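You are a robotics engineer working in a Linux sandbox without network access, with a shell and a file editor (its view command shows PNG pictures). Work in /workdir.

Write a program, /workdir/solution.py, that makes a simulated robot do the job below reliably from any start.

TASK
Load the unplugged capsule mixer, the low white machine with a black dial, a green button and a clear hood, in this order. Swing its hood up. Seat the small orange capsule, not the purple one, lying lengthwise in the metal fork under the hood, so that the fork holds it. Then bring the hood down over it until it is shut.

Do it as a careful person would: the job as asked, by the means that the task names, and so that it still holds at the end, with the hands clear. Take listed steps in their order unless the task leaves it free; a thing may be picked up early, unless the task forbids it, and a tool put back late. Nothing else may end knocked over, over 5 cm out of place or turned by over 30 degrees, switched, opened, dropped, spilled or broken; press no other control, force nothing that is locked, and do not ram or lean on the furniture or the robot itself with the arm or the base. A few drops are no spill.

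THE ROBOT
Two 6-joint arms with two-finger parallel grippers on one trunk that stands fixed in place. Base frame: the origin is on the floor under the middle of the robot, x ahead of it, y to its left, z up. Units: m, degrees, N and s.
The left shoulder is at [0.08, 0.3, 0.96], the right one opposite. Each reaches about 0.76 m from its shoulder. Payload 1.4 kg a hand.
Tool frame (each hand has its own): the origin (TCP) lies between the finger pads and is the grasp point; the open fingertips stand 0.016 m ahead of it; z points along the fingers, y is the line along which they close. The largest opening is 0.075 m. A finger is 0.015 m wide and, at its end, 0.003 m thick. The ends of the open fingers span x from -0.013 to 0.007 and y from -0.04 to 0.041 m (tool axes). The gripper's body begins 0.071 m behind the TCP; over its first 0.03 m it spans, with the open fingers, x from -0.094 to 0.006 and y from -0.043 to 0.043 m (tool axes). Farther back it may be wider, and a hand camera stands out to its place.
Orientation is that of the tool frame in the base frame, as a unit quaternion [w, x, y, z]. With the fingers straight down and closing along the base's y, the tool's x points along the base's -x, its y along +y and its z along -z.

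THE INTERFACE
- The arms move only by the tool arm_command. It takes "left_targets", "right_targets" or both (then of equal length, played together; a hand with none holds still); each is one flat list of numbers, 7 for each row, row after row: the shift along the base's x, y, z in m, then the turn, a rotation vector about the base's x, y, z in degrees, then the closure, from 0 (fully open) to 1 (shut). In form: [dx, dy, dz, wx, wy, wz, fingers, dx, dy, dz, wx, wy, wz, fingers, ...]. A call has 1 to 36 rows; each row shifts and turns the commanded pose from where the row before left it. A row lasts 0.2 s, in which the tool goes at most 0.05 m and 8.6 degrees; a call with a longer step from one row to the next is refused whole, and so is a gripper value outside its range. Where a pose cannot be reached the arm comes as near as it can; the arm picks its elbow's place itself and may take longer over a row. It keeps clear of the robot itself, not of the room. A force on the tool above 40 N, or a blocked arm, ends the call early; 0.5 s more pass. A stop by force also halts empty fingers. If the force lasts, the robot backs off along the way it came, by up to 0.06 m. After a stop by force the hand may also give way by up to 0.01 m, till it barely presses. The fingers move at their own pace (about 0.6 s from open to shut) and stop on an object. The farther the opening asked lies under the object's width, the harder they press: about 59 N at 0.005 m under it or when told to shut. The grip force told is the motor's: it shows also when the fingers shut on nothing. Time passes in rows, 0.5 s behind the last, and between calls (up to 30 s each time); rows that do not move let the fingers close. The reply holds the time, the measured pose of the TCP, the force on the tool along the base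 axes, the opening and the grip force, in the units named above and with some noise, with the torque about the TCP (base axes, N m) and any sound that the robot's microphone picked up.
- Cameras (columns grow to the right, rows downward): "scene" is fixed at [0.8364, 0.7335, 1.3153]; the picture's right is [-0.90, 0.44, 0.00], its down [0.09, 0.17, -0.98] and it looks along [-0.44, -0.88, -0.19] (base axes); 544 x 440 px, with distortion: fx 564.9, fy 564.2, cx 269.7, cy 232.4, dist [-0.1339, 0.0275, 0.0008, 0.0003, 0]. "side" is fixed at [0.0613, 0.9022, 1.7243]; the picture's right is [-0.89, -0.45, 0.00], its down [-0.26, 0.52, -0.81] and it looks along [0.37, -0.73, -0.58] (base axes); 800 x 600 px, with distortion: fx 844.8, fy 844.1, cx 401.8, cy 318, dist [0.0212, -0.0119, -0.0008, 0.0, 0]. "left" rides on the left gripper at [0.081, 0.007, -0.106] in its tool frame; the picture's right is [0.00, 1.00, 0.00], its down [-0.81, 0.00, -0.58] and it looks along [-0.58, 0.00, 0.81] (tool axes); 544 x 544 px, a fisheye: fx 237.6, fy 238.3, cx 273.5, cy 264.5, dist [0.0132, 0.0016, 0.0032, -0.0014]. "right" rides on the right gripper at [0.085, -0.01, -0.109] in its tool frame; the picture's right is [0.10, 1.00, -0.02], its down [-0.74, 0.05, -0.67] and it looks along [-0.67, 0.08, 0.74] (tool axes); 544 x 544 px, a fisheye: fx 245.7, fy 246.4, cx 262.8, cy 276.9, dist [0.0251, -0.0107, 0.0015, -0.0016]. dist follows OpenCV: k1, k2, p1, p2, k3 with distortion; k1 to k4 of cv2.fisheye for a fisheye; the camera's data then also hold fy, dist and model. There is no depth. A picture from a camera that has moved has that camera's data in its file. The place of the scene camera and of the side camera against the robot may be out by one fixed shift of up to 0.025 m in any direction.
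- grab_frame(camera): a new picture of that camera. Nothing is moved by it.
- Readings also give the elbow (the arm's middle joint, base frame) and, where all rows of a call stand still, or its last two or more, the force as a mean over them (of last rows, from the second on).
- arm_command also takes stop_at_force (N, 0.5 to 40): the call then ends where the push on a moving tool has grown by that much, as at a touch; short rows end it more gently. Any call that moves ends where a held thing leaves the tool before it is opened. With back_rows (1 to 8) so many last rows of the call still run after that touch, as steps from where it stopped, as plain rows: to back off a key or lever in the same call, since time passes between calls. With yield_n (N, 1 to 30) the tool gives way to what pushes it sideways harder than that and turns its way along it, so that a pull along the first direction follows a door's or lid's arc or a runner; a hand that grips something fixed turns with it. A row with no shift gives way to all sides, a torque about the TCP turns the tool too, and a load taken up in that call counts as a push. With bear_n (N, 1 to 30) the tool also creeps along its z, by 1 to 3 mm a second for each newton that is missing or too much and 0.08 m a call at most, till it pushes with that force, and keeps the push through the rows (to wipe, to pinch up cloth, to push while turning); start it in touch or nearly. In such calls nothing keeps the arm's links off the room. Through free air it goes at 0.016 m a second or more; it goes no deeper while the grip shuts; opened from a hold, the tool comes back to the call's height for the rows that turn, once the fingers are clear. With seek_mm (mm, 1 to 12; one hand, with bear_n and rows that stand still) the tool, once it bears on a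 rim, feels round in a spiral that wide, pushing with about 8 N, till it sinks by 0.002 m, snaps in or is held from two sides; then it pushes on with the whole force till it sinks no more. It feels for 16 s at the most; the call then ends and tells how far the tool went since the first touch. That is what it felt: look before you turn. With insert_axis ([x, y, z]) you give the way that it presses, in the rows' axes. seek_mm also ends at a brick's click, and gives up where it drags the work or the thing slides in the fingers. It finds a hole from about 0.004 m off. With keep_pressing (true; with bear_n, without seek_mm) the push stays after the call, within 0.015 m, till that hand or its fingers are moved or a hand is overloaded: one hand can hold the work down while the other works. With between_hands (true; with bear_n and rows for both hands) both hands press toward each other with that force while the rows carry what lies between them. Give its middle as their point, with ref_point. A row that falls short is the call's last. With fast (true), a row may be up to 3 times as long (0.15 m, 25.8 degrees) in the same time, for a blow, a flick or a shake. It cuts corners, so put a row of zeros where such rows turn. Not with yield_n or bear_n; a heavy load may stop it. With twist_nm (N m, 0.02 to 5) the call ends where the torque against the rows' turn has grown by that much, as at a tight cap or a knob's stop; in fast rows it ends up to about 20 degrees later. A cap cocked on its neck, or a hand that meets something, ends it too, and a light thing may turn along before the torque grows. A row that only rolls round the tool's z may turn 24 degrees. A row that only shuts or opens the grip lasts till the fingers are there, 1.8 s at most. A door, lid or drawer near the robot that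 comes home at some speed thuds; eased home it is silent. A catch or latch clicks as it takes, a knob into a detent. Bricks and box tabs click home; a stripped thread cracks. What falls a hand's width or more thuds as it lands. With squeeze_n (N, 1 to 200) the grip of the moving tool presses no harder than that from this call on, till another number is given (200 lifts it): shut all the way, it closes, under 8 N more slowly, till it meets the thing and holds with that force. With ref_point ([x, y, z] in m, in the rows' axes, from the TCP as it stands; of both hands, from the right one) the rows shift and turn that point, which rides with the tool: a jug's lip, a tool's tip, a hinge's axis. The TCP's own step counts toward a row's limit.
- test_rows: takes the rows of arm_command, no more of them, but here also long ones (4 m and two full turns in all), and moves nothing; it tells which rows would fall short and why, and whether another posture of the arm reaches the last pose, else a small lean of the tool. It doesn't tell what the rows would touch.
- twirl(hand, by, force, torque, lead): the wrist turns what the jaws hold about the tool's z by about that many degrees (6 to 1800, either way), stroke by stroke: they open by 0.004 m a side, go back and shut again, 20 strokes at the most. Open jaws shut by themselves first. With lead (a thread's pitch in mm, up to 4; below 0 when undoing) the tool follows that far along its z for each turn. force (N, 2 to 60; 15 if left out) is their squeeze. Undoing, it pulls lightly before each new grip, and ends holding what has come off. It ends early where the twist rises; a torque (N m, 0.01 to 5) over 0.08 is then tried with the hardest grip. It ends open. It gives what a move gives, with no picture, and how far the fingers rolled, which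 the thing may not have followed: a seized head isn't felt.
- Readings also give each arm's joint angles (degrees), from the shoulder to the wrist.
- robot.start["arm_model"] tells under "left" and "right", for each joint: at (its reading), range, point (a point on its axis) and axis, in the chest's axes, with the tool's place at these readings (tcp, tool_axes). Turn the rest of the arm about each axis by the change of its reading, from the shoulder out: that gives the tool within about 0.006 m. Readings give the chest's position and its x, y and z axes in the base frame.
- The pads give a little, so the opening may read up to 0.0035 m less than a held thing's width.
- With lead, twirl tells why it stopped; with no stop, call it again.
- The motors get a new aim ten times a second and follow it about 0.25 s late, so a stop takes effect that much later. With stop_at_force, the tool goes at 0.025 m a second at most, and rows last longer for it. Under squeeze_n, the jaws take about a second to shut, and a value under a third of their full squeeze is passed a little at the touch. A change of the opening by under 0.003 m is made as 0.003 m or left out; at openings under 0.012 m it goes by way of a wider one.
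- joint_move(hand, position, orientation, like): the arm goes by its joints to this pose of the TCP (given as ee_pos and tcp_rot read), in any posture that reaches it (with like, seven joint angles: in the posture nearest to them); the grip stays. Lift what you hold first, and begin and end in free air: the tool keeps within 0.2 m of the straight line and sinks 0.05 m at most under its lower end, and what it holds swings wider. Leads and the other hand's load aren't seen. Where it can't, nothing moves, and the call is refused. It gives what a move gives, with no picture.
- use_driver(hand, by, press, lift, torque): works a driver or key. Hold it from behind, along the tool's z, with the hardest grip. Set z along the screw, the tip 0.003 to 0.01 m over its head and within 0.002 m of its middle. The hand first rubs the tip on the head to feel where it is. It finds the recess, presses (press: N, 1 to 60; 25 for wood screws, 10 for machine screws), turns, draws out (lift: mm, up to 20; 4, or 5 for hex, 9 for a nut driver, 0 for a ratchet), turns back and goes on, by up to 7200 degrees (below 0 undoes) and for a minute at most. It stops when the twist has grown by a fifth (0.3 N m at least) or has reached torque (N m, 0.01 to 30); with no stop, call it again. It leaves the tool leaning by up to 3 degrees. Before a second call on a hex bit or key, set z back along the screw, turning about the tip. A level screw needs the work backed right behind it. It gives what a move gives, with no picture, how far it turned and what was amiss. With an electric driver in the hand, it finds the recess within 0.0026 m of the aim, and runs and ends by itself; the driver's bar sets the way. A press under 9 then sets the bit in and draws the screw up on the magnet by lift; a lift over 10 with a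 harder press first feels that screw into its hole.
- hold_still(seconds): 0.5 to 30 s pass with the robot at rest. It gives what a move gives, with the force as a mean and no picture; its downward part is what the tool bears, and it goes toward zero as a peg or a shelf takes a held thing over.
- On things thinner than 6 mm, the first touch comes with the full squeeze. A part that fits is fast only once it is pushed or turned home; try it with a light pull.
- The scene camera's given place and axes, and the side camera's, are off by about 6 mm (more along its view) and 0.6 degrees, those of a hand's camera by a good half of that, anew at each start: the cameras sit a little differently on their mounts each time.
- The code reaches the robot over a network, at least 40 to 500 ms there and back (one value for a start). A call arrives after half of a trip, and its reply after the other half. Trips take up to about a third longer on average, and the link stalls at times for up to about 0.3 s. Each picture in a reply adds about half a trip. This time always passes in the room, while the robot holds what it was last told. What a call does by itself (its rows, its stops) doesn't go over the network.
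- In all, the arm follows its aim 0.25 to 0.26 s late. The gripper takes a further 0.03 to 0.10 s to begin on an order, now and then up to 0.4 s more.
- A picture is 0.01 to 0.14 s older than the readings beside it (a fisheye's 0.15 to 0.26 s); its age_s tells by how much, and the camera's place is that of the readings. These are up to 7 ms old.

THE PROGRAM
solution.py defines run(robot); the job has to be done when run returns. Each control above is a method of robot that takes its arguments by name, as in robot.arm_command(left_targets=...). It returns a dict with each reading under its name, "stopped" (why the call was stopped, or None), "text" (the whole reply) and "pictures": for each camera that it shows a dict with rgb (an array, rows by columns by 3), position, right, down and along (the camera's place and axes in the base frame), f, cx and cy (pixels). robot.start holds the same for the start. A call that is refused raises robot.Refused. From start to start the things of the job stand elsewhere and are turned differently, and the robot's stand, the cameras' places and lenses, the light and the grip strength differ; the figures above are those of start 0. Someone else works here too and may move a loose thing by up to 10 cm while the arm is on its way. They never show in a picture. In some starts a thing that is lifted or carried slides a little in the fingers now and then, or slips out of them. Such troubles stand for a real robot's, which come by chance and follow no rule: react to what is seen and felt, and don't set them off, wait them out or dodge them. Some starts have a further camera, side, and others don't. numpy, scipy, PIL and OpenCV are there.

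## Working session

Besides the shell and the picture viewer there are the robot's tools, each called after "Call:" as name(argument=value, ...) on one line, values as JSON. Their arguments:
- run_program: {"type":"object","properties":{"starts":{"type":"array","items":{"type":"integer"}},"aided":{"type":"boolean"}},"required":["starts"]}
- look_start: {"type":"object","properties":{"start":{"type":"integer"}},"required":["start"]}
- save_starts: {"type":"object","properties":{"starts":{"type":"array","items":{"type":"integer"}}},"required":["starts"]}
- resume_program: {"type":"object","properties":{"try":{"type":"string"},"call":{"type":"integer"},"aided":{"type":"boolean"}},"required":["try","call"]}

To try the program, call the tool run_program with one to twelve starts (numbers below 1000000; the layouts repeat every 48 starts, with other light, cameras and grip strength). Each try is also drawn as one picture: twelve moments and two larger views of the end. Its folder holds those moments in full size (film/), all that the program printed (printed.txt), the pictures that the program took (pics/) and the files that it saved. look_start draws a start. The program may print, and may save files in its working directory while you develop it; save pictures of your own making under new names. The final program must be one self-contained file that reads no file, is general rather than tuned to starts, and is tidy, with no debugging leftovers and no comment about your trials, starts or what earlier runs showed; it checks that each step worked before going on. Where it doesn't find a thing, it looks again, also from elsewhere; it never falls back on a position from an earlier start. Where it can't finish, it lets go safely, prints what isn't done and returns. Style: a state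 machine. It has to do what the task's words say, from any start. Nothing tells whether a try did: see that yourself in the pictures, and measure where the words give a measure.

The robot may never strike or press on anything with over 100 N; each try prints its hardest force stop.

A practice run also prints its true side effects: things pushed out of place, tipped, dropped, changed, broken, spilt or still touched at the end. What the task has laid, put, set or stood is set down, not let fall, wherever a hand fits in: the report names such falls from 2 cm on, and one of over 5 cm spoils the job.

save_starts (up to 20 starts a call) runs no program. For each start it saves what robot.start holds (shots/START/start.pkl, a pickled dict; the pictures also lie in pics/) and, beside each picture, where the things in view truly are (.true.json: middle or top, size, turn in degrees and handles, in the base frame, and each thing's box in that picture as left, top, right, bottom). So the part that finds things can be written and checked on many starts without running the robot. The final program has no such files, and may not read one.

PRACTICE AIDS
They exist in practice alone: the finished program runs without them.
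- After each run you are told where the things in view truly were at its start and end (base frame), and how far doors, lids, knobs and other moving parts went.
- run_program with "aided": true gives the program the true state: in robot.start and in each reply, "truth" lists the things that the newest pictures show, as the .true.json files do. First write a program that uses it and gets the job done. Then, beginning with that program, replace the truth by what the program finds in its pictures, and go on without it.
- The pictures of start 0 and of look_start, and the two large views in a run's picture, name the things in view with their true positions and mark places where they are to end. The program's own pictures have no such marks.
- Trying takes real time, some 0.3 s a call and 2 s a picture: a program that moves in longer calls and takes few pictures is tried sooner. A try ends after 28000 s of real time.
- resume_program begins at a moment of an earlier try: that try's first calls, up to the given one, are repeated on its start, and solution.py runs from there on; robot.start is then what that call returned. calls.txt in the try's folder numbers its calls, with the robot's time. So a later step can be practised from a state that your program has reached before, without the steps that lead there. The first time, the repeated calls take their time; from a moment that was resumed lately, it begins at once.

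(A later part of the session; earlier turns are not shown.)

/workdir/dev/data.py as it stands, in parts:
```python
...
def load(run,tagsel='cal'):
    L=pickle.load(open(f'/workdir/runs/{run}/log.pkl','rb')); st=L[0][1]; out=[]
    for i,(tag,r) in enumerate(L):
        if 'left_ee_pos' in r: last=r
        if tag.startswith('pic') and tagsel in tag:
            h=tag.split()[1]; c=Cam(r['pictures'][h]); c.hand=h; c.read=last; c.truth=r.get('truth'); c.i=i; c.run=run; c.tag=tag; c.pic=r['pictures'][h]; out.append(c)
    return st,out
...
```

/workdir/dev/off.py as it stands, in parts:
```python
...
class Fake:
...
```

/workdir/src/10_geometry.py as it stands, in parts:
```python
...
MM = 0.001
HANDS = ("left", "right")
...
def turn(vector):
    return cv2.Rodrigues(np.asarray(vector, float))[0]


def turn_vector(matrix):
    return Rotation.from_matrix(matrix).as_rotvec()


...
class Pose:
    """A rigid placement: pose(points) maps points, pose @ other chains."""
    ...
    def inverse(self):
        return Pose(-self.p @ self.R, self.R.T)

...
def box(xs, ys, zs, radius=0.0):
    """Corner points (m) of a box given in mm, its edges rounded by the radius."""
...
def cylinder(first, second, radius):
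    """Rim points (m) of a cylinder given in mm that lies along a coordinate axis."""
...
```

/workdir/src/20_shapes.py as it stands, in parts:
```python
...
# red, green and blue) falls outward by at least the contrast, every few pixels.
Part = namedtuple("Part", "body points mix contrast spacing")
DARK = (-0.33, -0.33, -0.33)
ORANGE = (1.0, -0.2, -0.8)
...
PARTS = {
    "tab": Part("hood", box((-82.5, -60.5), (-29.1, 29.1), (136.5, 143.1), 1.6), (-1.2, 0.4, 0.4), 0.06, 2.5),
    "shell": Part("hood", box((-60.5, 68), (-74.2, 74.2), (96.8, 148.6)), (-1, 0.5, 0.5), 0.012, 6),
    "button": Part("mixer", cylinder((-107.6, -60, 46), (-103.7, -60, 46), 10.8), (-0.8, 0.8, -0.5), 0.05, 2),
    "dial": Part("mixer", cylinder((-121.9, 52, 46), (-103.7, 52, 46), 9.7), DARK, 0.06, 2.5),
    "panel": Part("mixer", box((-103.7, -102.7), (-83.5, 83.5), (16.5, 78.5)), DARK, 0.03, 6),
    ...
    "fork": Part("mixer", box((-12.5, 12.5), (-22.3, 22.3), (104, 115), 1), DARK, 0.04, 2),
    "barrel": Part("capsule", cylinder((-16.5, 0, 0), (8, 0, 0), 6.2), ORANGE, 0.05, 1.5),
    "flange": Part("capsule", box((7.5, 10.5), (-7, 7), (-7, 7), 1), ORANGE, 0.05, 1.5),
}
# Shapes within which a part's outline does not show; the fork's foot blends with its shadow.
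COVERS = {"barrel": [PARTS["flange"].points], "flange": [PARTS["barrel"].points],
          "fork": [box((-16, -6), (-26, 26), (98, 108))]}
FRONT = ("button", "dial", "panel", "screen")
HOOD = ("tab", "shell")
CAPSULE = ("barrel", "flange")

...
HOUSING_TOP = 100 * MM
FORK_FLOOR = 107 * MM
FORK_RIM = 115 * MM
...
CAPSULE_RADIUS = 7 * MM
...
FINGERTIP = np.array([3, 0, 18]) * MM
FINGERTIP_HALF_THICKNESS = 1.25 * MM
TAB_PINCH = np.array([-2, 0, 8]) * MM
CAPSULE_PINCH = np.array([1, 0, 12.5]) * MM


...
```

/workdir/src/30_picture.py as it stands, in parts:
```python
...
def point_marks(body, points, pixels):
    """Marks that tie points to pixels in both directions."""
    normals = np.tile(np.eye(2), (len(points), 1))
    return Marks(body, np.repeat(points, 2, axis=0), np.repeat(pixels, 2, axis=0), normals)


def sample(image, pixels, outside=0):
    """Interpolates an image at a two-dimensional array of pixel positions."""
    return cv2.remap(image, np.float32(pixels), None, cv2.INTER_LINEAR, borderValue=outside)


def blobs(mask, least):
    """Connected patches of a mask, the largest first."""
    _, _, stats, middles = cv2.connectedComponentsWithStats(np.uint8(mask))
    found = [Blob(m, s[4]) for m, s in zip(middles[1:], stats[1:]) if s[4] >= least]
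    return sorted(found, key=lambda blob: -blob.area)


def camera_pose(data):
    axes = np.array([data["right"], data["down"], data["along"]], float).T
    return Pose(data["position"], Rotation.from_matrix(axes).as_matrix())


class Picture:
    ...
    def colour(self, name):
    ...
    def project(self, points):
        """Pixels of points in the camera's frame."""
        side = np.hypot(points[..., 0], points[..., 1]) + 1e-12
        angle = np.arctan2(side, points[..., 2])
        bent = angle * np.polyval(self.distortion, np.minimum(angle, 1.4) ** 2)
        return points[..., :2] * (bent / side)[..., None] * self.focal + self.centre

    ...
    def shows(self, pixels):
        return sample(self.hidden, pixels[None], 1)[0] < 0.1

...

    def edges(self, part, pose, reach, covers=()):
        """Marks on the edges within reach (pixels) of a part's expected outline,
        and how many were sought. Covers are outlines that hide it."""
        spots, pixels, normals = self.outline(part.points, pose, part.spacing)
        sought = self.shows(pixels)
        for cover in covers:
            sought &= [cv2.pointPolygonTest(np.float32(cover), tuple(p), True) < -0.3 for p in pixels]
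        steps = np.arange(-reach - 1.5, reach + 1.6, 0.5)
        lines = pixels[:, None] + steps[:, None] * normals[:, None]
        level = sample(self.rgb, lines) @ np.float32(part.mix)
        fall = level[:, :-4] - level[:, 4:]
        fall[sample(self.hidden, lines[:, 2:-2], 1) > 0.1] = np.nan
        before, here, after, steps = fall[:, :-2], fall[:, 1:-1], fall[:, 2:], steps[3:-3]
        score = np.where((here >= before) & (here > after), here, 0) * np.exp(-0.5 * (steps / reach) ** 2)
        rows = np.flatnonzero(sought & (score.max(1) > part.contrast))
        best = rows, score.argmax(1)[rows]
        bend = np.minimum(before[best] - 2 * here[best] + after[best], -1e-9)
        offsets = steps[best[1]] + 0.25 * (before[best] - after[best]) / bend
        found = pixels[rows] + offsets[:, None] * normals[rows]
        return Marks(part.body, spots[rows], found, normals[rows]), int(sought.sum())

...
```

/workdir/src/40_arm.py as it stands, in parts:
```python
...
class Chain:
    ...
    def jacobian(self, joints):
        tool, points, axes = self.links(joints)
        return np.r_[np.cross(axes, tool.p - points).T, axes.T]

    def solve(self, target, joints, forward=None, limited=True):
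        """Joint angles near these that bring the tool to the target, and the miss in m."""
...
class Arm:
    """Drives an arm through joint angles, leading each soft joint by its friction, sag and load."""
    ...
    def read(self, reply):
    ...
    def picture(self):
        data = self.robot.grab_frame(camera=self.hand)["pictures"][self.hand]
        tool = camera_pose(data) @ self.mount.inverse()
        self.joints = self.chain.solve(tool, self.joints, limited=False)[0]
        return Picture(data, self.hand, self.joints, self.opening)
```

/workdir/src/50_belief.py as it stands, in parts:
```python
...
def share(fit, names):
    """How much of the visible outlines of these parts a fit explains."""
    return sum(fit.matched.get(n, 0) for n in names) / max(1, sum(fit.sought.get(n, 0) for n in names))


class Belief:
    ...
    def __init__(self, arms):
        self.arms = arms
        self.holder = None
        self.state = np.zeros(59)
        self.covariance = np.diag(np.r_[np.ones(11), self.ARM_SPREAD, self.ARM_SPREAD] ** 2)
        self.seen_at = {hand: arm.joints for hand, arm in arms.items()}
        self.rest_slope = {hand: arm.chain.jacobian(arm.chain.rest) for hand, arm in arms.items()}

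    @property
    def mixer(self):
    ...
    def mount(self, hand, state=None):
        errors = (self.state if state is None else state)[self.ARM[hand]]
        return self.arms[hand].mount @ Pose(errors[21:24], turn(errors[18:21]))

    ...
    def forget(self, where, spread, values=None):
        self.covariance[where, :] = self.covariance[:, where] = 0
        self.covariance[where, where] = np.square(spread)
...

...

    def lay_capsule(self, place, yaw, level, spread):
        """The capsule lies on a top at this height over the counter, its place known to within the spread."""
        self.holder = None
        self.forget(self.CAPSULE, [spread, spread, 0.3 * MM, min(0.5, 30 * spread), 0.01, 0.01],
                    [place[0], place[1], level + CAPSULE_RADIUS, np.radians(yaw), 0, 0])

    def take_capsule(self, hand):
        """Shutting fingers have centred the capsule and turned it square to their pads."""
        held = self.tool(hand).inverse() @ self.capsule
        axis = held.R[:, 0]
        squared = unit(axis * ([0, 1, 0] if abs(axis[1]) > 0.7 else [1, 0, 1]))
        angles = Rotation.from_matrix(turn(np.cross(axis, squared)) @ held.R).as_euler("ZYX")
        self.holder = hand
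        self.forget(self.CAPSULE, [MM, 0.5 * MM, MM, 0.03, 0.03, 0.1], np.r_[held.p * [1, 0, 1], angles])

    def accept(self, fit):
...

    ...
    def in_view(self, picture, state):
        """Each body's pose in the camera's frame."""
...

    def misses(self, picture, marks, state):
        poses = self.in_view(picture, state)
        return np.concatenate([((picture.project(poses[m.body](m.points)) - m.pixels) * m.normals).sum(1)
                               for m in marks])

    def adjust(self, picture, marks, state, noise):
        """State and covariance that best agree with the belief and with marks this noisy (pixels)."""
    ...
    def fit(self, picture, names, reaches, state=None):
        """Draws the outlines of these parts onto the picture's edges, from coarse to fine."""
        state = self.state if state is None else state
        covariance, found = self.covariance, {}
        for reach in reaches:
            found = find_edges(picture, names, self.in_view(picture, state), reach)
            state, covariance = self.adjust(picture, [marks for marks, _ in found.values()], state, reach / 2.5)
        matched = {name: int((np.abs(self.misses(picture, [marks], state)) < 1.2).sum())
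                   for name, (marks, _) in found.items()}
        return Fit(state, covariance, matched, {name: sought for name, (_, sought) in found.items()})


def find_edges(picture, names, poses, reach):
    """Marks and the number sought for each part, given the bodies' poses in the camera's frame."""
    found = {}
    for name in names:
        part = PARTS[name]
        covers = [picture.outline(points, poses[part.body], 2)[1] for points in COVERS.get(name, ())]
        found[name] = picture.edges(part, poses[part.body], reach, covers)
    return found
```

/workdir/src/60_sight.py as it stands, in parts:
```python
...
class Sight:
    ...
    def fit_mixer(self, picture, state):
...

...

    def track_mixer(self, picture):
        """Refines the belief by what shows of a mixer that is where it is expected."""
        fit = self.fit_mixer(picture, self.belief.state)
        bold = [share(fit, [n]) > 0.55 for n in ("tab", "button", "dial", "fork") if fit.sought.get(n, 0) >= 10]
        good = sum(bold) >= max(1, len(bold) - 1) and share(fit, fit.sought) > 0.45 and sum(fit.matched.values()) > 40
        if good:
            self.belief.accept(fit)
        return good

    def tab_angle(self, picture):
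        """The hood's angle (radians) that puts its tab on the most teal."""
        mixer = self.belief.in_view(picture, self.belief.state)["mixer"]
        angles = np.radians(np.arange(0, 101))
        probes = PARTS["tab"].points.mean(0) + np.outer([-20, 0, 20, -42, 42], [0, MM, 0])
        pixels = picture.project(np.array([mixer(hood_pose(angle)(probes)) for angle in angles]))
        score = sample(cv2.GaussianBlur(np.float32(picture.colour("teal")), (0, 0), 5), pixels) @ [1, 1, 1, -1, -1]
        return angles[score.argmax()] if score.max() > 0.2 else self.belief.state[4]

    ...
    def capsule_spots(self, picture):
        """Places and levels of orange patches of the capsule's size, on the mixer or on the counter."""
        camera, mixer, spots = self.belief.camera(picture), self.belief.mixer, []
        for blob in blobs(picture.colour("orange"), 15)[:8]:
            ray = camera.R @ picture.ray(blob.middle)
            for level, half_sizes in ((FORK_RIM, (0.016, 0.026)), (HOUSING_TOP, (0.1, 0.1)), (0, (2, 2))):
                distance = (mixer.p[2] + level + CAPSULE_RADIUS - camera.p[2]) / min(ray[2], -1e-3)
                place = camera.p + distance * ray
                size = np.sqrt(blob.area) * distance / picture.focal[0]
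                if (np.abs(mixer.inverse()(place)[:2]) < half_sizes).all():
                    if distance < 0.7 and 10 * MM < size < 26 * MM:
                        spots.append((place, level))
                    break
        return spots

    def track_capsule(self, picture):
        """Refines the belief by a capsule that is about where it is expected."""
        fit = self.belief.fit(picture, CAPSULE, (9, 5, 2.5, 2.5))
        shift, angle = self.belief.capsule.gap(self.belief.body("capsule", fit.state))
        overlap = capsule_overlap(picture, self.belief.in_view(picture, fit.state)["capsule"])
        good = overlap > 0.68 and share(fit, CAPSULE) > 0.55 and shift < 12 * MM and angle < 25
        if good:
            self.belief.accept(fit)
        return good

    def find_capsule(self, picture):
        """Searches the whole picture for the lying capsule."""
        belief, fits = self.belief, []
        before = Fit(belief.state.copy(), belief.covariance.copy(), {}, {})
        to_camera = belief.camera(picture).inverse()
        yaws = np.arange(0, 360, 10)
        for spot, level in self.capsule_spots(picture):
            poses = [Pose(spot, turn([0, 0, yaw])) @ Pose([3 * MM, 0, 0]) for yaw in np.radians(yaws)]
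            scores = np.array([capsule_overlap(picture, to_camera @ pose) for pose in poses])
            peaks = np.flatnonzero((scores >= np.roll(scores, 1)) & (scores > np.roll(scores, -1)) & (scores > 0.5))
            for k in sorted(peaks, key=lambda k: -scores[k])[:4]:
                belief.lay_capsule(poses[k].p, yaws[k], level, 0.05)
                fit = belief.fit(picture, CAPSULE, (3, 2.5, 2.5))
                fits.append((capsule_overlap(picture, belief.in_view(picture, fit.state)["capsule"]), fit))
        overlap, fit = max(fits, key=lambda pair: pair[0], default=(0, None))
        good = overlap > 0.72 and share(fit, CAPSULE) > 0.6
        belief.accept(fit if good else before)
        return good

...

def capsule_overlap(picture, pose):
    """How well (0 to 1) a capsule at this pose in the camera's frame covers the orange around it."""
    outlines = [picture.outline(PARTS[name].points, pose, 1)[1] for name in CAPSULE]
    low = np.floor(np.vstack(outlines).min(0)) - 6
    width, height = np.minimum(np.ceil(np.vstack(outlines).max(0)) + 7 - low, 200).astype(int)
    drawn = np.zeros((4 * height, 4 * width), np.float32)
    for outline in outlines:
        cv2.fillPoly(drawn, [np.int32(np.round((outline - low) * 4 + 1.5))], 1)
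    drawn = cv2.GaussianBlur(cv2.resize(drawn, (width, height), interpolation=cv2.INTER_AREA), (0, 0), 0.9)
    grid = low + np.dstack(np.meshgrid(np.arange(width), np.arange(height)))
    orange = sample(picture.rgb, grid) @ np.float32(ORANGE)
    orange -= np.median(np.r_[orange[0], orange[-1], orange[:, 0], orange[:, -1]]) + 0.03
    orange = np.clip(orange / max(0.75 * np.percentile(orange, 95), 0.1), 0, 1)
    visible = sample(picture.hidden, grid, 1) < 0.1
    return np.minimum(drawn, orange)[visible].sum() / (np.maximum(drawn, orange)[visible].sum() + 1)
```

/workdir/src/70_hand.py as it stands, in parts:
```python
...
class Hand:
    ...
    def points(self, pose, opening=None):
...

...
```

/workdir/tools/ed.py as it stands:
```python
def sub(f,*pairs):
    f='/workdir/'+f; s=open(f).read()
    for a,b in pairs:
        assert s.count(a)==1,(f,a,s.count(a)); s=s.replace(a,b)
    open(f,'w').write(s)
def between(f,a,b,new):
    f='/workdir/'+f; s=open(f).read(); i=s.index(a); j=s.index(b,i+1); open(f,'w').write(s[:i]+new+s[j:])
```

View /workdir/pics/m.png

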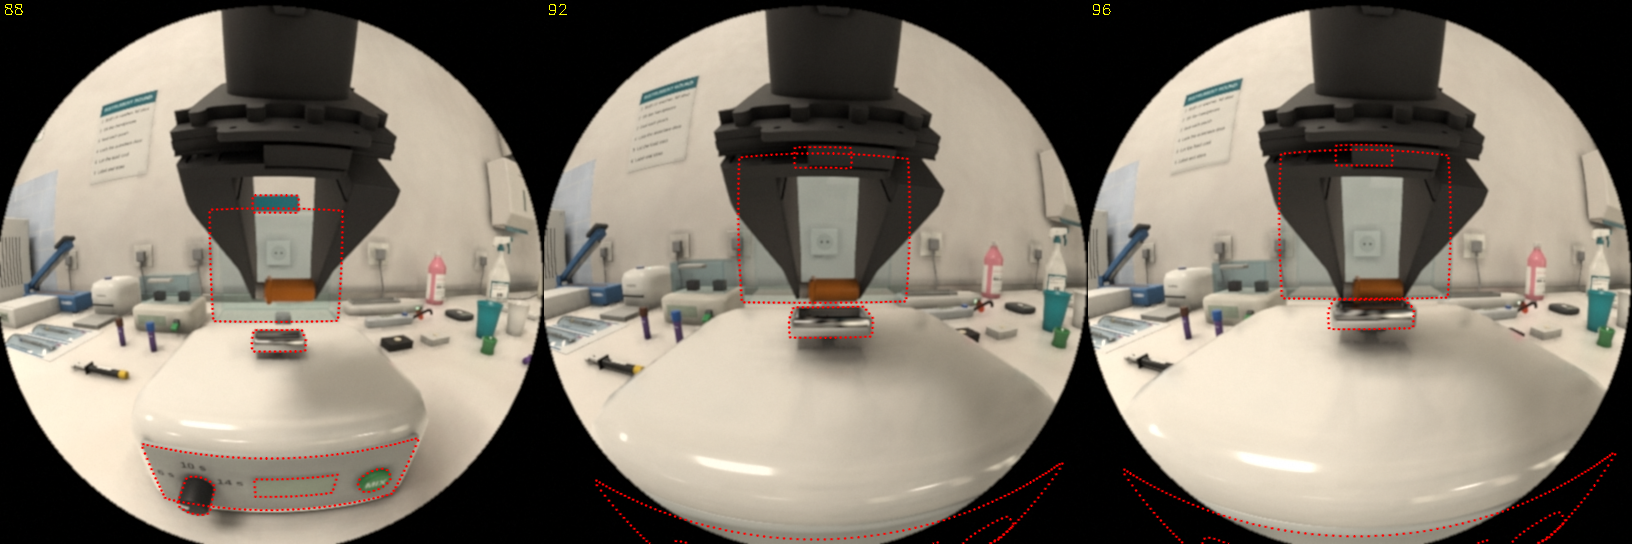

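```bash
cd /workdir && cat > dev/j1.py <<'E'
exec(open('/workdir/dev/off.py').read())
def moves(run):
    L=pickle.load(open(f'/workdir/runs/{run}/log.pkl','rb')); st=L[0][1]
    arms={h:Arm(Fake(st),h) for h in HANDS}; out=[]
    for i,e in enumerate(L):
        if e[0]!='go': continue
        h='left' if 'left_targets' in e[2] else 'right'; a=arms[h]; q0=a.joints.copy()
        rows=np.reshape(e[2][h+'_targets'],(-1,7))
        for r in rows: a.aim=Pose(a.aim.p+r[:3],turn(np.radians(r[3:6]))@a.aim.R)
        a.read(e[1]); c=a.chain.solve(a.aim,a.joints,limited=False)[0]
        out.append((i,h,len(rows),q0,a.joints.copy(),c))
    return out
if __name__=='__main__':
    np.set_printoptions(precision=2,suppress=True,linewidth=200,formatter={'float':lambda v:'%6.2f'%v})
    for i,h,n,q0,q,c in moves(sys.argv[1]):
        if int(sys.argv[2])<=i<=int(sys.argv[3]): print(i,h[0],'%2d'%n,'dq',np.degrees(q-q0),'c-q',np.degrees(c-q))
E
python3 dev/j1.py 010_start0 72 106
```

```text
72 l 23 dq [ 38.89  67.51 -57.90   0.97  19.39  30.60] c-q [ -0.13   0.56   0.67  -0.45  -0.29  -0.33]
74 l  7 dq [ -0.13   3.59   2.50  -5.95  -0.09  -0.19] c-q [ -0.05   0.20   1.59  -1.26  -0.10  -0.29]
75 l  3 dq [  1.23  -6.36   8.19  -8.79   5.86  -0.76] c-q [  0.07  -1.12   0.03  -0.42   0.11  -0.80]
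77 l  7 dq [  0.23   0.41   6.77  -8.41   0.11  -0.64] c-q [  0.21   0.48   0.84  -0.96   0.04  -0.54]
78 l  2 dq [  0.05  -0.08   1.14  -1.20  -0.47  -0.30] c-q [  0.19   0.55  -0.02  -0.01   0.05  -0.26]
80 l  7 dq [  0.13   4.12  -1.27  -2.33   0.93   1.00] c-q [  0.07   0.55   0.15  -0.33   0.08   0.18]
82 l  6 dq [ -0.04   2.76  -1.33  -1.27  -0.05  -0.10] c-q [  0.08   0.79  -0.16  -0.39   0.30   0.47]
84 l  2 dq [ -0.04   0.21  -0.26  -0.38   0.16   0.28] c-q [  0.12   0.59   0.10  -0.01   0.13   0.19]
85 l  6 dq [  0.10  -5.30   2.43   2.89  -0.12  -0.86] c-q [  0.06  -1.04   0.34   0.75  -0.49  -0.15]
87 l 17 dq [-17.63 -22.15  10.48   6.64  -6.68  -9.87] c-q [ -0.11  -1.03   0.71  -0.59  -0.37  -0.19]
89 l 10 dq [ -2.44  10.92 -12.62   1.29  -1.44  -2.11] c-q [ -0.24   0.95  -0.78   0.46  -0.28  -0.13]
91 l  6 dq [ -0.79   5.82  -6.38  -0.33  -0.85  -0.55] c-q [ -0.20   0.20   0.47  -0.65  -0.20  -0.40]
93 l  2 dq [  0.28  -0.84   1.93  -1.66  -0.05  -0.30] c-q [  0.03  -0.81   0.08   0.09  -0.30  -0.22]
94 l  2 dq [ -0.31   0.17  -0.29   0.73  -0.20   0.39] c-q [ -0.18  -0.99  -0.04   0.22  -0.11   0.02]
95 l  5 dq [  0.25  -1.10   3.35  -3.39   0.32  -0.47] c-q [  0.07  -0.83   1.21  -0.57   0.08  -0.24]
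97 l  2 dq [  0.06  -0.07   0.18  -0.20   0.29  -0.09] c-q [  0.01  -0.77   1.04  -0.37  -0.21  -0.15]
99 l  5 dq [  0.56  -2.78  -0.44   4.83   0.22   0.85] c-q [  0.22  -1.43   0.13   0.27   0.12   0.29]
101 l  9 dq [  1.62  -4.00  -5.39   9.55   1.18   1.10] c-q [  0.11  -1.60   0.24   0.42  -0.06   0.41]
103 l  2 dq [  0.01  -0.96   0.29  -0.01  -0.03   0.15] c-q [  0.10  -0.64  -0.05   0.43  -0.04   0.26]
104 l 13 dq [ -2.10   6.30   2.03  -8.96  -1.78  -1.36] c-q [ -0.22   1.01  -0.59   0.12  -0.13  -0.34]
105 l  3 dq [  0.27   1.06  -1.13   0.93   0.54  -0.10] c-q [ -0.03   0.37   0.27   0.03  -0.14  -0.25]
106 l  2 dq [ -0.30  -0.12   0.77  -1.06  -0.52   0.00] c-q [ -0.25   0.50  -0.03   0.23  -0.19   0.37]
```

```bash
cd /workdir && cat > dev/j2.py <<'E'
exec(open('/workdir/dev/off.py').read())
np.set_printoptions(formatter={'float':lambda v:'%6.1f'%v})
L=pickle.load(open(f'/workdir/runs/{sys.argv[1]}/log.pkl','rb')); st=L[0][1]; a=Arm(Fake(st),'left'); last=a.pose
for i,e in enumerate(L):
    if e[0]=='go' and 'left_targets' in e[2]:
        rows=np.reshape(e[2]['left_targets'],(-1,7))
        for r in rows: a.aim=Pose(a.aim.p+r[:3],turn(np.radians(r[3:6]))@a.aim.R)
        a.read(e[1]); p=a.pose; n=len(rows)
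    elif e[0]=='pic left': p=camera_pose(e[1]['pictures']['left'])@a.mount.inverse(); n=0
    else: continue
    if int(sys.argv[2])<=i<=int(sys.argv[3]): print(i,e[0][:3],n,e[1].get('t'),'moved',(p.p-last.p)*1e3,np.degrees(turn_vector(p.R@last.R.T)),'aim-pos',(a.aim.p-p.p)*1e3,np.degrees(turn_vector(a.aim.R@p.R.T)))
    last=p
E
python3 dev/j2.py 010_start0 80 106
```

```text
80 go 7 165.4 moved [   8.1   -6.6  -27.6] [   0.1    0.0    1.0] aim-pos [  -0.3   -0.7   -5.9] [   0.2    0.3    0.1]
81 pic 0 None moved [   0.3    0.4   -0.5] [   0.0   -0.0    0.1] aim-pos [  -0.5   -1.0   -5.4] [   0.1    0.3    0.0]
82 go 6 168.9 moved [   4.9   -4.4  -16.6] [   0.1    0.2   -0.1] aim-pos [   0.7   -1.0   -6.1] [  -0.0    0.1    0.4]
83 pic 0 None moved [   0.7    0.4    0.2] [  -0.0   -0.0    0.2] aim-pos [   0.0   -1.4   -6.4] [  -0.0    0.1    0.2]
84 go 2 172.7 moved [   1.3   -1.2    0.4] [  -0.4   -0.4    0.1] aim-pos [  -1.3   -0.2   -6.7] [   0.4    0.5    0.1]
85 go 6 174.9 moved [ -11.7    8.8   32.0] [   0.6    0.0   -0.7] aim-pos [  -3.5    0.5    6.4] [  -0.1    0.3   -0.5]
86 pic 0 None moved [   0.3    0.2   -0.1] [  -0.0    0.0    0.1] aim-pos [  -3.8    0.3    6.5] [  -0.1    0.2   -0.6]
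87 go 17 180.3 moved [  17.3  181.9  123.9] [   1.1   -2.2    6.4] aim-pos [  -1.3    0.7    5.8] [  -0.4   -0.7   -0.3]
88 pic 0 None moved [   0.2    0.3   -0.1] [   0.0   -0.0    0.1] aim-pos [  -1.5    0.4    5.9] [  -0.5   -0.7   -0.4]
89 go 10 184.4 moved [  44.7    5.0  -20.2] [   0.6    0.0   -0.0] aim-pos [   2.0    1.2   -5.3] [   0.1    0.7   -0.0]
90 pic 0 None moved [   0.5    0.3   -0.2] [  -0.0    0.1    0.1] aim-pos [   1.5    0.9   -5.1] [   0.2    0.5   -0.1]
91 go 6 187.6 moved [  22.2   -1.9  -13.4] [  -0.4   -0.7   -0.3] aim-pos [   1.7    1.4   -3.7] [   0.2    0.1   -0.2]
92 pic 0 None moved [   0.2    0.2   -0.3] [   0.0   -0.1    0.1] aim-pos [   1.5    1.1   -3.4] [   0.2    0.1   -0.3]
93 go 2 190.0 moved [  -0.9   -3.0   -0.1] [  -0.0   -0.5   -0.6] aim-pos [  -1.5   -0.5    7.4] [  -0.2   -0.5   -0.4]
94 go 2 191.5 moved [  -0.6    2.8   -1.8] [  -0.2    0.6    0.4] aim-pos [  -1.2    2.0    9.8] [  -0.4   -0.7    0.1]
95 go 5 193.5 moved [   1.3   -1.9   -3.0] [   0.2   -1.1   -0.3] aim-pos [  -2.0    0.3    1.5] [   0.2   -0.2   -0.1]
96 pic 0 None moved [   0.3   -0.1   -0.1] [   0.0   -0.0    0.2] aim-pos [  -2.3    0.4    1.7] [   0.1   -0.2   -0.3]
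97 go 2 196.0 moved [  -0.2    0.3    0.2] [   0.2   -0.1   -0.0] aim-pos [  -2.1    0.1    1.4] [  -0.0   -0.0   -0.3]
98 pic 0 None moved [   0.2    0.0   -0.1] [  -0.0    0.1    0.1] aim-pos [  -2.3    0.1    1.5] [  -0.0   -0.1   -0.4]
99 go 5 198.8 moved [ -18.3    0.4   18.3] [   0.0    1.4   -0.0] aim-pos [  -3.6   -0.9   12.6] [  -0.5   -1.0    0.0]
100 pic 0 None moved [   0.2    0.0   -0.1] [   0.0    0.0    0.1] aim-pos [  -3.8   -0.9   12.7] [  -0.5   -1.0   -0.1]
101 go 9 202.4 moved [ -30.5   -3.0   50.9] [  -0.1   -0.2   -0.1] aim-pos [  -5.3    0.5   12.3] [  -0.7   -0.9    0.1]
102 pic 0 None moved [   0.1    0.3   -0.1] [   0.1    0.1    0.1] aim-pos [  -5.4    0.2   12.4] [  -0.8   -1.0   -0.0]
103 go 2 206.3 moved [  -2.5    0.4    7.2] [  -0.4   -0.7   -0.0] aim-pos [  -2.9   -0.2    5.2] [  -0.3   -0.2    0.0]
104 go 13 209.9 moved [  39.8    3.1  -51.7] [  -0.2   -0.2   -0.1] aim-pos [   2.6    1.3   -6.5] [   0.4    0.5   -0.1]
105 go 3 211.5 moved [   0.2   -1.4   -5.1] [   0.7    0.7    0.1] aim-pos [  -0.2    0.1   -5.7] [   0.3    0.7   -0.2]
106 go 2 212.9 moved [   2.2    1.0   -1.5] [  -0.5   -0.3   -0.1] aim-pos [   0.6    1.7   -5.5] [  -0.2    0.7    0.3]
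```

```bash
cd /workdir && cat > dev/j3.py <<'E'
__name__='x'
exec(open('/workdir/dev/j1.py').read())
np.set_printoptions(formatter={'float':lambda v:'%5.2f'%v})
for run in ('010_start0','010_start5','011_start0'):
    L=pickle.load(open(f'/workdir/runs/{run}/log.pkl','rb')); prev={}; k=0
    for i,h,n,q0,q,c in moves(run):
        rows=np.reshape(L[i][2][h+'_targets'],(-1,7))
        if np.abs(rows[:,:6]).max()<1e-9 and h in prev and k<14 and not 15<=i<=20:
            k+=1; print(run[-1],i,h[0],'before',np.degrees(c-q0),'after',np.degrees(c-q),'open %.3f>%.3f'%(prev[h],L[i][1][h+'_grip_width']))
        prev[h]=L[i][1][h+'_grip_width']
E
python3 dev/j3.py
```

```text
0 9 l before [ 0.19  0.48  0.28 -0.11  0.31  0.37] after [ 0.28  0.52  0.26 -0.11  0.39  0.43] open 0.075>0.012
0 23 l before [-0.12 -0.43 -0.49 -0.10 -0.13  0.29] after [-0.13 -0.36 -0.63  0.07 -0.03  0.11] open 0.012>0.075
0 29 l before [-0.12  0.84 -0.68  0.01 -0.25  0.23] after [-0.05  0.76 -0.42 -0.13  0.36  0.03] open 0.075>0.060
0 38 l before [-0.40 -0.48  0.17 -0.85  0.31 -0.42] after [-0.33 -0.58  0.37 -0.78 -0.03 -0.44] open 0.060>0.075
0 45 r before [ 0.13  0.48 -0.25 -0.12  0.13  0.02] after [-0.00  0.48 -0.24 -0.14 -0.06 -0.04] open 0.075>0.050
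0 60 r before [ 0.32  0.72 -0.05 -0.33  0.29  0.47] after [ 0.19  0.77 -0.17 -0.16  0.22  0.36] open 0.050>0.033
0 66 r before [-0.02 -0.39  0.45 -0.46  0.37  0.10] after [ 0.02 -0.40  0.44 -0.43  0.39  0.14] open 0.033>0.041
0 67 r before [ 0.02 -0.40  0.44 -0.43  0.39  0.14] after [ 0.04 -0.41  0.46 -0.44  0.40  0.15] open 0.041>0.050
0 71 l before [-0.30 -0.06 -0.38  0.50 -0.43 -0.15] after [-0.32  0.03 -0.48  0.61 -0.45 -0.17] open 0.075>0.051
0 84 l before [ 0.08  0.79 -0.16 -0.39  0.30  0.47] after [ 0.12  0.59  0.10 -0.01  0.13  0.19] open 0.051>0.033
0 97 l before [ 0.07 -0.83  1.21 -0.57  0.08 -0.24] after [ 0.01 -0.77  1.04 -0.37 -0.21 -0.15] open 0.033>0.039
0 103 l before [ 0.11 -1.60  0.24  0.42 -0.06  0.41] after [ 0.10 -0.64 -0.05  0.43 -0.04  0.26] open 0.039>0.011
0 116 l before [-0.14 -0.36 -0.00 -0.18 -0.03  0.20] after [-0.15 -0.35 -0.17 -0.03 -0.04  0.19] open 0.011>0.075
0 121 l before [-0.18  0.70 -0.62  1.00  0.06  0.10] after [-0.29  0.62 -0.14  0.34  0.36 -0.07] open 0.075>0.060
5 9 l before [ 0.30  0.73 -0.21  0.21  0.36  0.54] after [ 0.27  0.52 -0.37  0.54  0.29  0.41] open 0.075>0.012
5 23 l before [-0.24 -0.73 -0.08 -0.04 -0.09  0.19] after [-0.20 -0.80  0.07 -0.21 -0.02  0.17] open 0.011>0.075
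5 29 l before [-0.06  0.49 -0.05 -0.34  0.06 -0.49] after [-0.09  0.52 -0.09 -0.26  0.35 -0.41] open 0.075>0.060
5 38 l before [-0.01  0.70 -0.30 -1.07  0.68 -0.53] after [ 0.05  0.68 -0.21 -1.15  0.74 -0.53] open 0.060>0.075
5 46 l before [-0.44 -0.64 -0.00  0.13 -0.42 -0.38] after [-0.20 -0.26  0.27 -0.31 -0.11 -0.15] open 0.075>0.036
0 9 l before [ 0.26  0.48  0.28 -0.38  0.41  0.44] after [ 0.21  0.43  0.40 -0.20  0.27  0.27] open 0.075>0.012
0 23 l before [-0.08 -0.26 -1.01  0.63 -0.15  0.65] after [ 0.01 -0.27 -0.97  0.60  0.04  0.64] open 0.012>0.074
0 29 l before [ 0.05  0.81 -0.38 -0.33  0.18 -0.13] after [-0.07  0.70 -0.21 -0.24  0.39 -0.21] open 0.074>0.060
0 38 l before [-0.27 -0.54  0.44 -0.75  0.55 -0.44] after [-0.18 -0.60  0.56 -0.80  0.40 -0.36] open 0.060>0.075
0 68 l before [-0.05  0.34 -0.00 -1.02 -0.25 -0.29] after [-0.08  0.39 -0.07 -0.98 -0.38 -0.34] open 0.075>0.075
```

```bash
cd /workdir && tail -22 runs/010_start0/out.txt | cut -c1-150; python3 - <<'E'
import sys; sys.path.insert(0,'tools')
from ed import *
sub('src/20_shapes.py',
('''    "barrel": Part("capsule", cylinder((-16.5, 0, 0), (8, 0, 0), 6.2), ORANGE, 0.05, 1.5),
    "flange": Part("capsule", box((7.5, 10.5), (-7, 7), (-7, 7), 1), ORANGE, 0.05, 1.5),
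}
# Shapes within which a part's outline does not show; the fork's foot blends with its shadow.
COVERS = {"barrel": [PARTS["flange"].points], "flange": [PARTS["barrel"].points],
          "fork": [box((-16, -6), (-26, 26), (98, 108))]}
''','''    "fork front": Part("mixer", box((-12, -9.5), (-22, 22), (98, 115.5))),
    "fork shadow": Part("mixer", box((-16, -6), (-26, 26), (98, 108))),
    "barrel": Part("capsule", cylinder((-16.5, 0, 0), (8, 0, 0), 6.2), ORANGE, 0.05, 1.5),
    "flange": Part("capsule", box((7.5, 10.5), (-7, 7), (-7, 7), 1), ORANGE, 0.05, 1.5),
    "plunger": Part("capsule", cylinder((10.5, 0, 0), (16.5, 0, 0), 4.8), np.negative(ORANGE), 0.05, 1.5),
    "halo": Part("capsule", cylinder((-18.5, 0, 0), (18.5, 0, 0), 8.2)),
}
# A part's outline does not show where it blends with another, nor where a nearer one hides it.
BLENDING = {"barrel": ("flange",), "flange": ("barrel",), "fork": ("fork shadow", "halo"), "shell": ("halo",)}
HIDING = {"barrel": ("plunger", "fork front"), "flange": ("plunger", "fork front"), "plunger": ("flange", "fork front"),
          "shell": ("fork",)}
'''),
('Part = namedtuple("Part", "body points mix contrast spacing")','Part = namedtuple("Part", "body points mix contrast spacing", defaults=(None,) * 3)'),
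('CAPSULE = ("barrel", "flange")','CAPSULE = ("barrel", "flange", "plunger")'),
('CAPSULE_PINCH = np.array([1, 0, 12.5]) * MM\n',''),
('FINGERTIP_HALF_THICKNESS =','FINGER_CORNER = np.array([7, 0, 16]) * MM\nFINGERTIP_HALF_THICKNESS ='))
sub('src/30_picture.py',
('''    def edges(self, part, pose, reach, covers=()):
        """Marks on the edges within reach (pixels) of a part's expected outline,
        and how many were sought. Covers are outlines that hide it."""
        spots, pixels, normals = self.outline(part.points, pose, part.spacing)
        sought = self.shows(pixels)
        for cover in covers:
            sought &= [cv2.pointPolygonTest(np.float32(cover), tuple(p), True) < -0.3 for p in pixels]
''','''    def within(self, name, poses, pixels):
        """How far (pixels) each pixel lies within a part's outline."""
        outline = np.float32(self.outline(PARTS[name].points, poses[PARTS[name].body], 2)[1])
        return np.array([cv2.pointPolygonTest(outline, tuple(pixel), True) for pixel in pixels])

    def edges(self, name, poses, reach):
        """Marks on the edges within reach (pixels) of a part's outline, and how many were sought,
        given the bodies' poses in the camera's frame."""
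        part = PARTS[name]
        spots, pixels, normals = self.outline(part.points, poses[part.body], part.spacing)
        sought = self.shows(pixels)
        for cover in BLENDING.get(name, ()) + hiding(name, poses):
            sought &= self.within(cover, poses, pixels) < -0.3
        if name == "plunger":
            sought &= self.within("flange", poses, pixels) > 2
'''),
('''def camera_pose(data):''','''def hiding(name, poses):
    """The parts that stand before this one, given the bodies' poses in the camera's frame."""
    def distance(other):
        return np.linalg.norm(poses[PARTS[other].body](PARTS[other].points.mean(0)))

    return tuple(other for other in HIDING.get(name, ()) if distance(other) < distance(name))


def camera_pose(data):'''))
s=open('src/50_belief.py').read(); s=s[:s.index('def find_edges')]; open('src/50_belief.py','w').write(s)
sub('src/50_belief.py',
('''            found = find_edges(picture, names, self.in_view(picture, state), reach)
''','''            poses = self.in_view(picture, state)
            found = {name: picture.edges(name, poses, reach) for name in names}
'''),
('''        self.rest_slope = {hand: arm.chain.jacobian(arm.chain.rest) for hand, arm in arms.items()}
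''','''        self.rest_slope = {hand: arm.chain.jacobian(arm.chain.rest) for hand, arm in arms.items()}
        self.lose_capsule()
'''))
between('src/50_belief.py','    def lay_capsule','    def take_capsule','''    def lay_capsule(self, place, yaw, level, spread):
        """The capsule lies on a top at this height over the counter, its place known to within the spread.
        In the fork it may also be propped up by the walls."""
        height, pitch, roll = (3 * MM, 0.1, 0.3) if level >= FORK_FLOOR else (0.3 * MM, 0.01, 0.01)
        self.holder = None
        self.forget(self.CAPSULE, [spread, spread, height, min(0.5, 30 * spread), pitch, roll],
                    [place[0], place[1], level + CAPSULE_RADIUS, np.radians(yaw), 0, 0])

    def lose_capsule(self):
        """Nothing is known of the capsule; it is kept out of every view."""
        self.lay_capsule((0, 0), 0, -1, 1)

''')
s=open('src/60_sight.py').read(); s=s[:s.index('def capsule_overlap')]+'''def capsule_overlap(picture, poses):
    """How well (0 to 1) the capsule covers the orange around it, given the bodies' poses in the camera's frame."""
    def outline(name):
        return picture.outline(PARTS[name].points, poses[PARTS[name].body], 1)[1]

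    shown = [outline("barrel"), outline("flange")]
    low = np.floor(np.vstack(shown).min(0)) - 6
    width, height = np.minimum(np.ceil(np.vstack(shown).max(0)) + 7 - low, 200).astype(int)
    drawn = np.zeros((4 * height, 4 * width), np.float32)
    for value, outlines in ((1, shown), (0, map(outline, hiding("flange", poses)))):
        for pixels in outlines:
            cv2.fillPoly(drawn, [np.int32(np.round((pixels - low) * 4 + 1.5))], value)
    drawn = cv2.GaussianBlur(cv2.resize(drawn, (width, height), interpolation=cv2.INTER_AREA), (0, 0), 0.9)
    grid = low + np.dstack(np.meshgrid(np.arange(width), np.arange(height)))
    orange = sample(picture.rgb, grid) @ np.float32(ORANGE)
    orange -= np.median(np.r_[orange[0], orange[-1], orange[:, 0], orange[:, -1]]) + 0.03
    orange = np.clip(orange / max(0.6 * np.percentile(orange, 95), 0.1), 0, 1)
    visible = sample(picture.hidden, grid, 1) < 0.1
    return np.minimum(drawn, orange)[visible].sum() / (np.maximum(drawn, orange)[visible].sum() + 1)


'''; open('src/60_sight.py','w').write(s)
sub('src/60_sight.py',
('overlap = capsule_overlap(picture, self.belief.in_view(picture, fit.state)["capsule"])','overlap = capsule_overlap(picture, self.belief.in_view(picture, fit.state))'),
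('''            scores = np.array([capsule_overlap(picture, to_camera @ pose) for pose in poses])
''','''            scores = np.array([capsule_overlap(picture, {"capsule": to_camera @ pose, "mixer": to_camera @ belief.mixer})
                               for pose in poses])
'''),
('fits.append((capsule_overlap(picture, belief.in_view(picture, fit.state)["capsule"]), fit))','fits.append((capsule_overlap(picture, belief.in_view(picture, fit.state)), fit))'),
('((FORK_RIM, (0.016, 0.026)), (HOUSING_TOP','((FORK_FLOOR + 3 * MM, (0.02, 0.026)), (HOUSING_TOP'))
between('src/60_sight.py','    def track_mixer','    def tab_angle','''    def anchored_states(self, picture):
        """The believed state, and then states that put the button on a green patch near its expected pixel."""
        belief = self.belief
        yield belief.state
        button = PARTS["button"].points.mean(0)
        expected = picture.project(belief.in_view(picture, belief.state)["mixer"](button))
        for blob in blobs(picture.colour("green"), 12):
            if np.linalg.norm(blob.middle - expected) < 45:
                marks, state = [point_marks("mixer", [button], [blob.middle])] * 30, belief.state
                for noise in (20, 4):
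                    state = belief.adjust(picture, marks, state, noise)[0]
                yield state

    def track_mixer(self, picture):
        """Refines the belief by what shows of a mixer that is about where it is expected."""
        for state in self.anchored_states(picture):
            fit = self.fit_mixer(picture, state)
            bold = [share(fit, [n]) > 0.55 for n in ("tab", "button", "dial", "fork") if fit.sought.get(n, 0) >= 10]
            if sum(bold) >= max(1, len(bold) - 1) and share(fit, fit.sought) > 0.45 and sum(fit.matched.values()) > 30:
                self.belief.accept(fit)
                return True
        return False

''')
E
```

```text
  125 250s l 5 tip [ -3.   -3.9 224. ] err [-0.4 -4.   2.6] F [ 6.1 -2.3  3.7] push [-3.2 -0.2 -1.6] hood 44.0 cap [  2.  -1. 118.] 90.0 41
  126 252s l 5 tip [-29.9  -3.9 204.1] err [-2.2 -4.1  2.8] F [ 2.9 -0.7  2.8] push [-3.  -0.2 -2.4] hood 32.2 cap [  2.  -1. 118.] 90.0 41
  127 254s l 5 tip [-53.2  -2.9 176.8] err [-4.7 -3.2  0.6] F [-0.9  1.   2.7] push [-2.5 -0.2 -3. ] hood 19.1 cap [  2.  -1. 118.] 90.0 41
  128 256s l 5 tip [-73.7  -2.6 138.6] err [-8.9 -3.2 -6.6] F [ 0.7 -0.3  3.8] push [-1.5 -0.1 -3. ] hood 3.4 cap [  2.  -1. 118.] 90.0 41
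  129 258s l 2 tip [-73.7  -0.9 135.4] err [-3.6 -1.1  6.4] F [-4.2  0.6  4.6] push [-0.4 -0.  -1.4] hood 2.6 cap [  2.  -1. 118.] 90.0 41
  130 260s l 2 tip [-74.   -1.3 133.6] err [-3.1 -1.5  7.4] F [-3.8  0.7  7.7] push [-0.7 -0.  -2.7] hood 2.3 cap [  2.  -1. 118.] 90.0 41
  131 262s l 2 tip [-74.2  -1.4 132.5] err [-2.9 -1.6  8.1] F [-3.  -0.2  9.4] push [-1.1 -0.1 -4.3] hood 2.2 cap [  2.  -1. 118.] 90.0 41
  132 263s l 2 tip [-74.8  -2.  131.1] err [-3.2 -2.2  7.7] F [-2.1 -0.8 11.3] push [-1.5 -0.1 -6. ] hood 2.0 cap [  2.  -1. 118.] 90.0 41
  133 265s l 2 tip [-75.3  -2.8 129.2] err [-3.3 -3.   7.3] F [-4.7  1.8 11.1] push [-1.9 -0.1 -7.7] hood 1.9 cap [  2.  -1. 118.] 90.0 41
  134 266s l 2 tip [-76.   -2.6 128.3] err [-3.6 -2.8  8.3] F [-4.4  0.1 12.6] push [-2.1 -0.1 -9.3] hood 1.9 cap [  2.  -1. 118.] 90.0 41
  135 268s l 2 tip [-77.   -2.9 126.3] err [-4.4 -3.2  7.2] F [-4.8  2.3 13.8] push [ -2.4  -0.2 -11.1] hood 1.8 cap [  2.  -1. 118.] 90.0 41
  136 270s l 2 tip [-76.9  -3.  125.3] err [-3.9 -3.2  8.3] F [-4.2  0.9 16.1] push [ -2.6  -0.2 -12.7] hood 1.7 cap [  2.  -1. 118.] 90.0 41
  137 271s l 2 tip [-77.5  -3.7 123.7] err [-4.2 -4.   7.6] F [-6.3  2.5 17.3] push [ -2.9  -0.2 -14.5] hood 1.6 cap [  2.  -1. 118.] 90.0 41
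   !! ['heard: click']
  138 273s l 2 tip [-80.3  -3.3 115.4] err [-6.7 -3.7  1. ] F [-6.   1.5 17.5] push [ -3.1  -0.2 -16.2] hood -0.0 cap [  2.  -1. 118.] 90.0 41
  139 276s l 3 tip [-75.4  -0.  130.4] err [-5.8 -0.4 -0.5] F [-6.   2.  -3.6] push [0. 0. 0.] hood 0.0 cap [  2.  -1. 118.] 90.0 41
  140 l grip 75.0 -> 75.0 0.0 hood -0.0 cap [  2.  -1. 118.] 90.0 41
  141 279s l 4 tip [-102.6   -1.6  152.5] err [ 2.3 -1.5  2.8] F [ 5.  -3.2  0.9]  hood -0.0 cap [  2.  -1. 118.] 90.0 41
== inspect 
  142 281s l 4 tip [-141.2    0.8  192.5] err [-1.2  0.7 -2.5] F [ 1.6  0.6 -3.2]  hood -0.0 cap [  2.  -1. 118.] 90.0 41
  142 l grip 75.0 -> 75.0 0.0 hood -0.0 cap [  2.  -1. 118.] 90.0 41
    143 find_mixer True [651.  139.6 863.2] 3.9 hood 0.1
```

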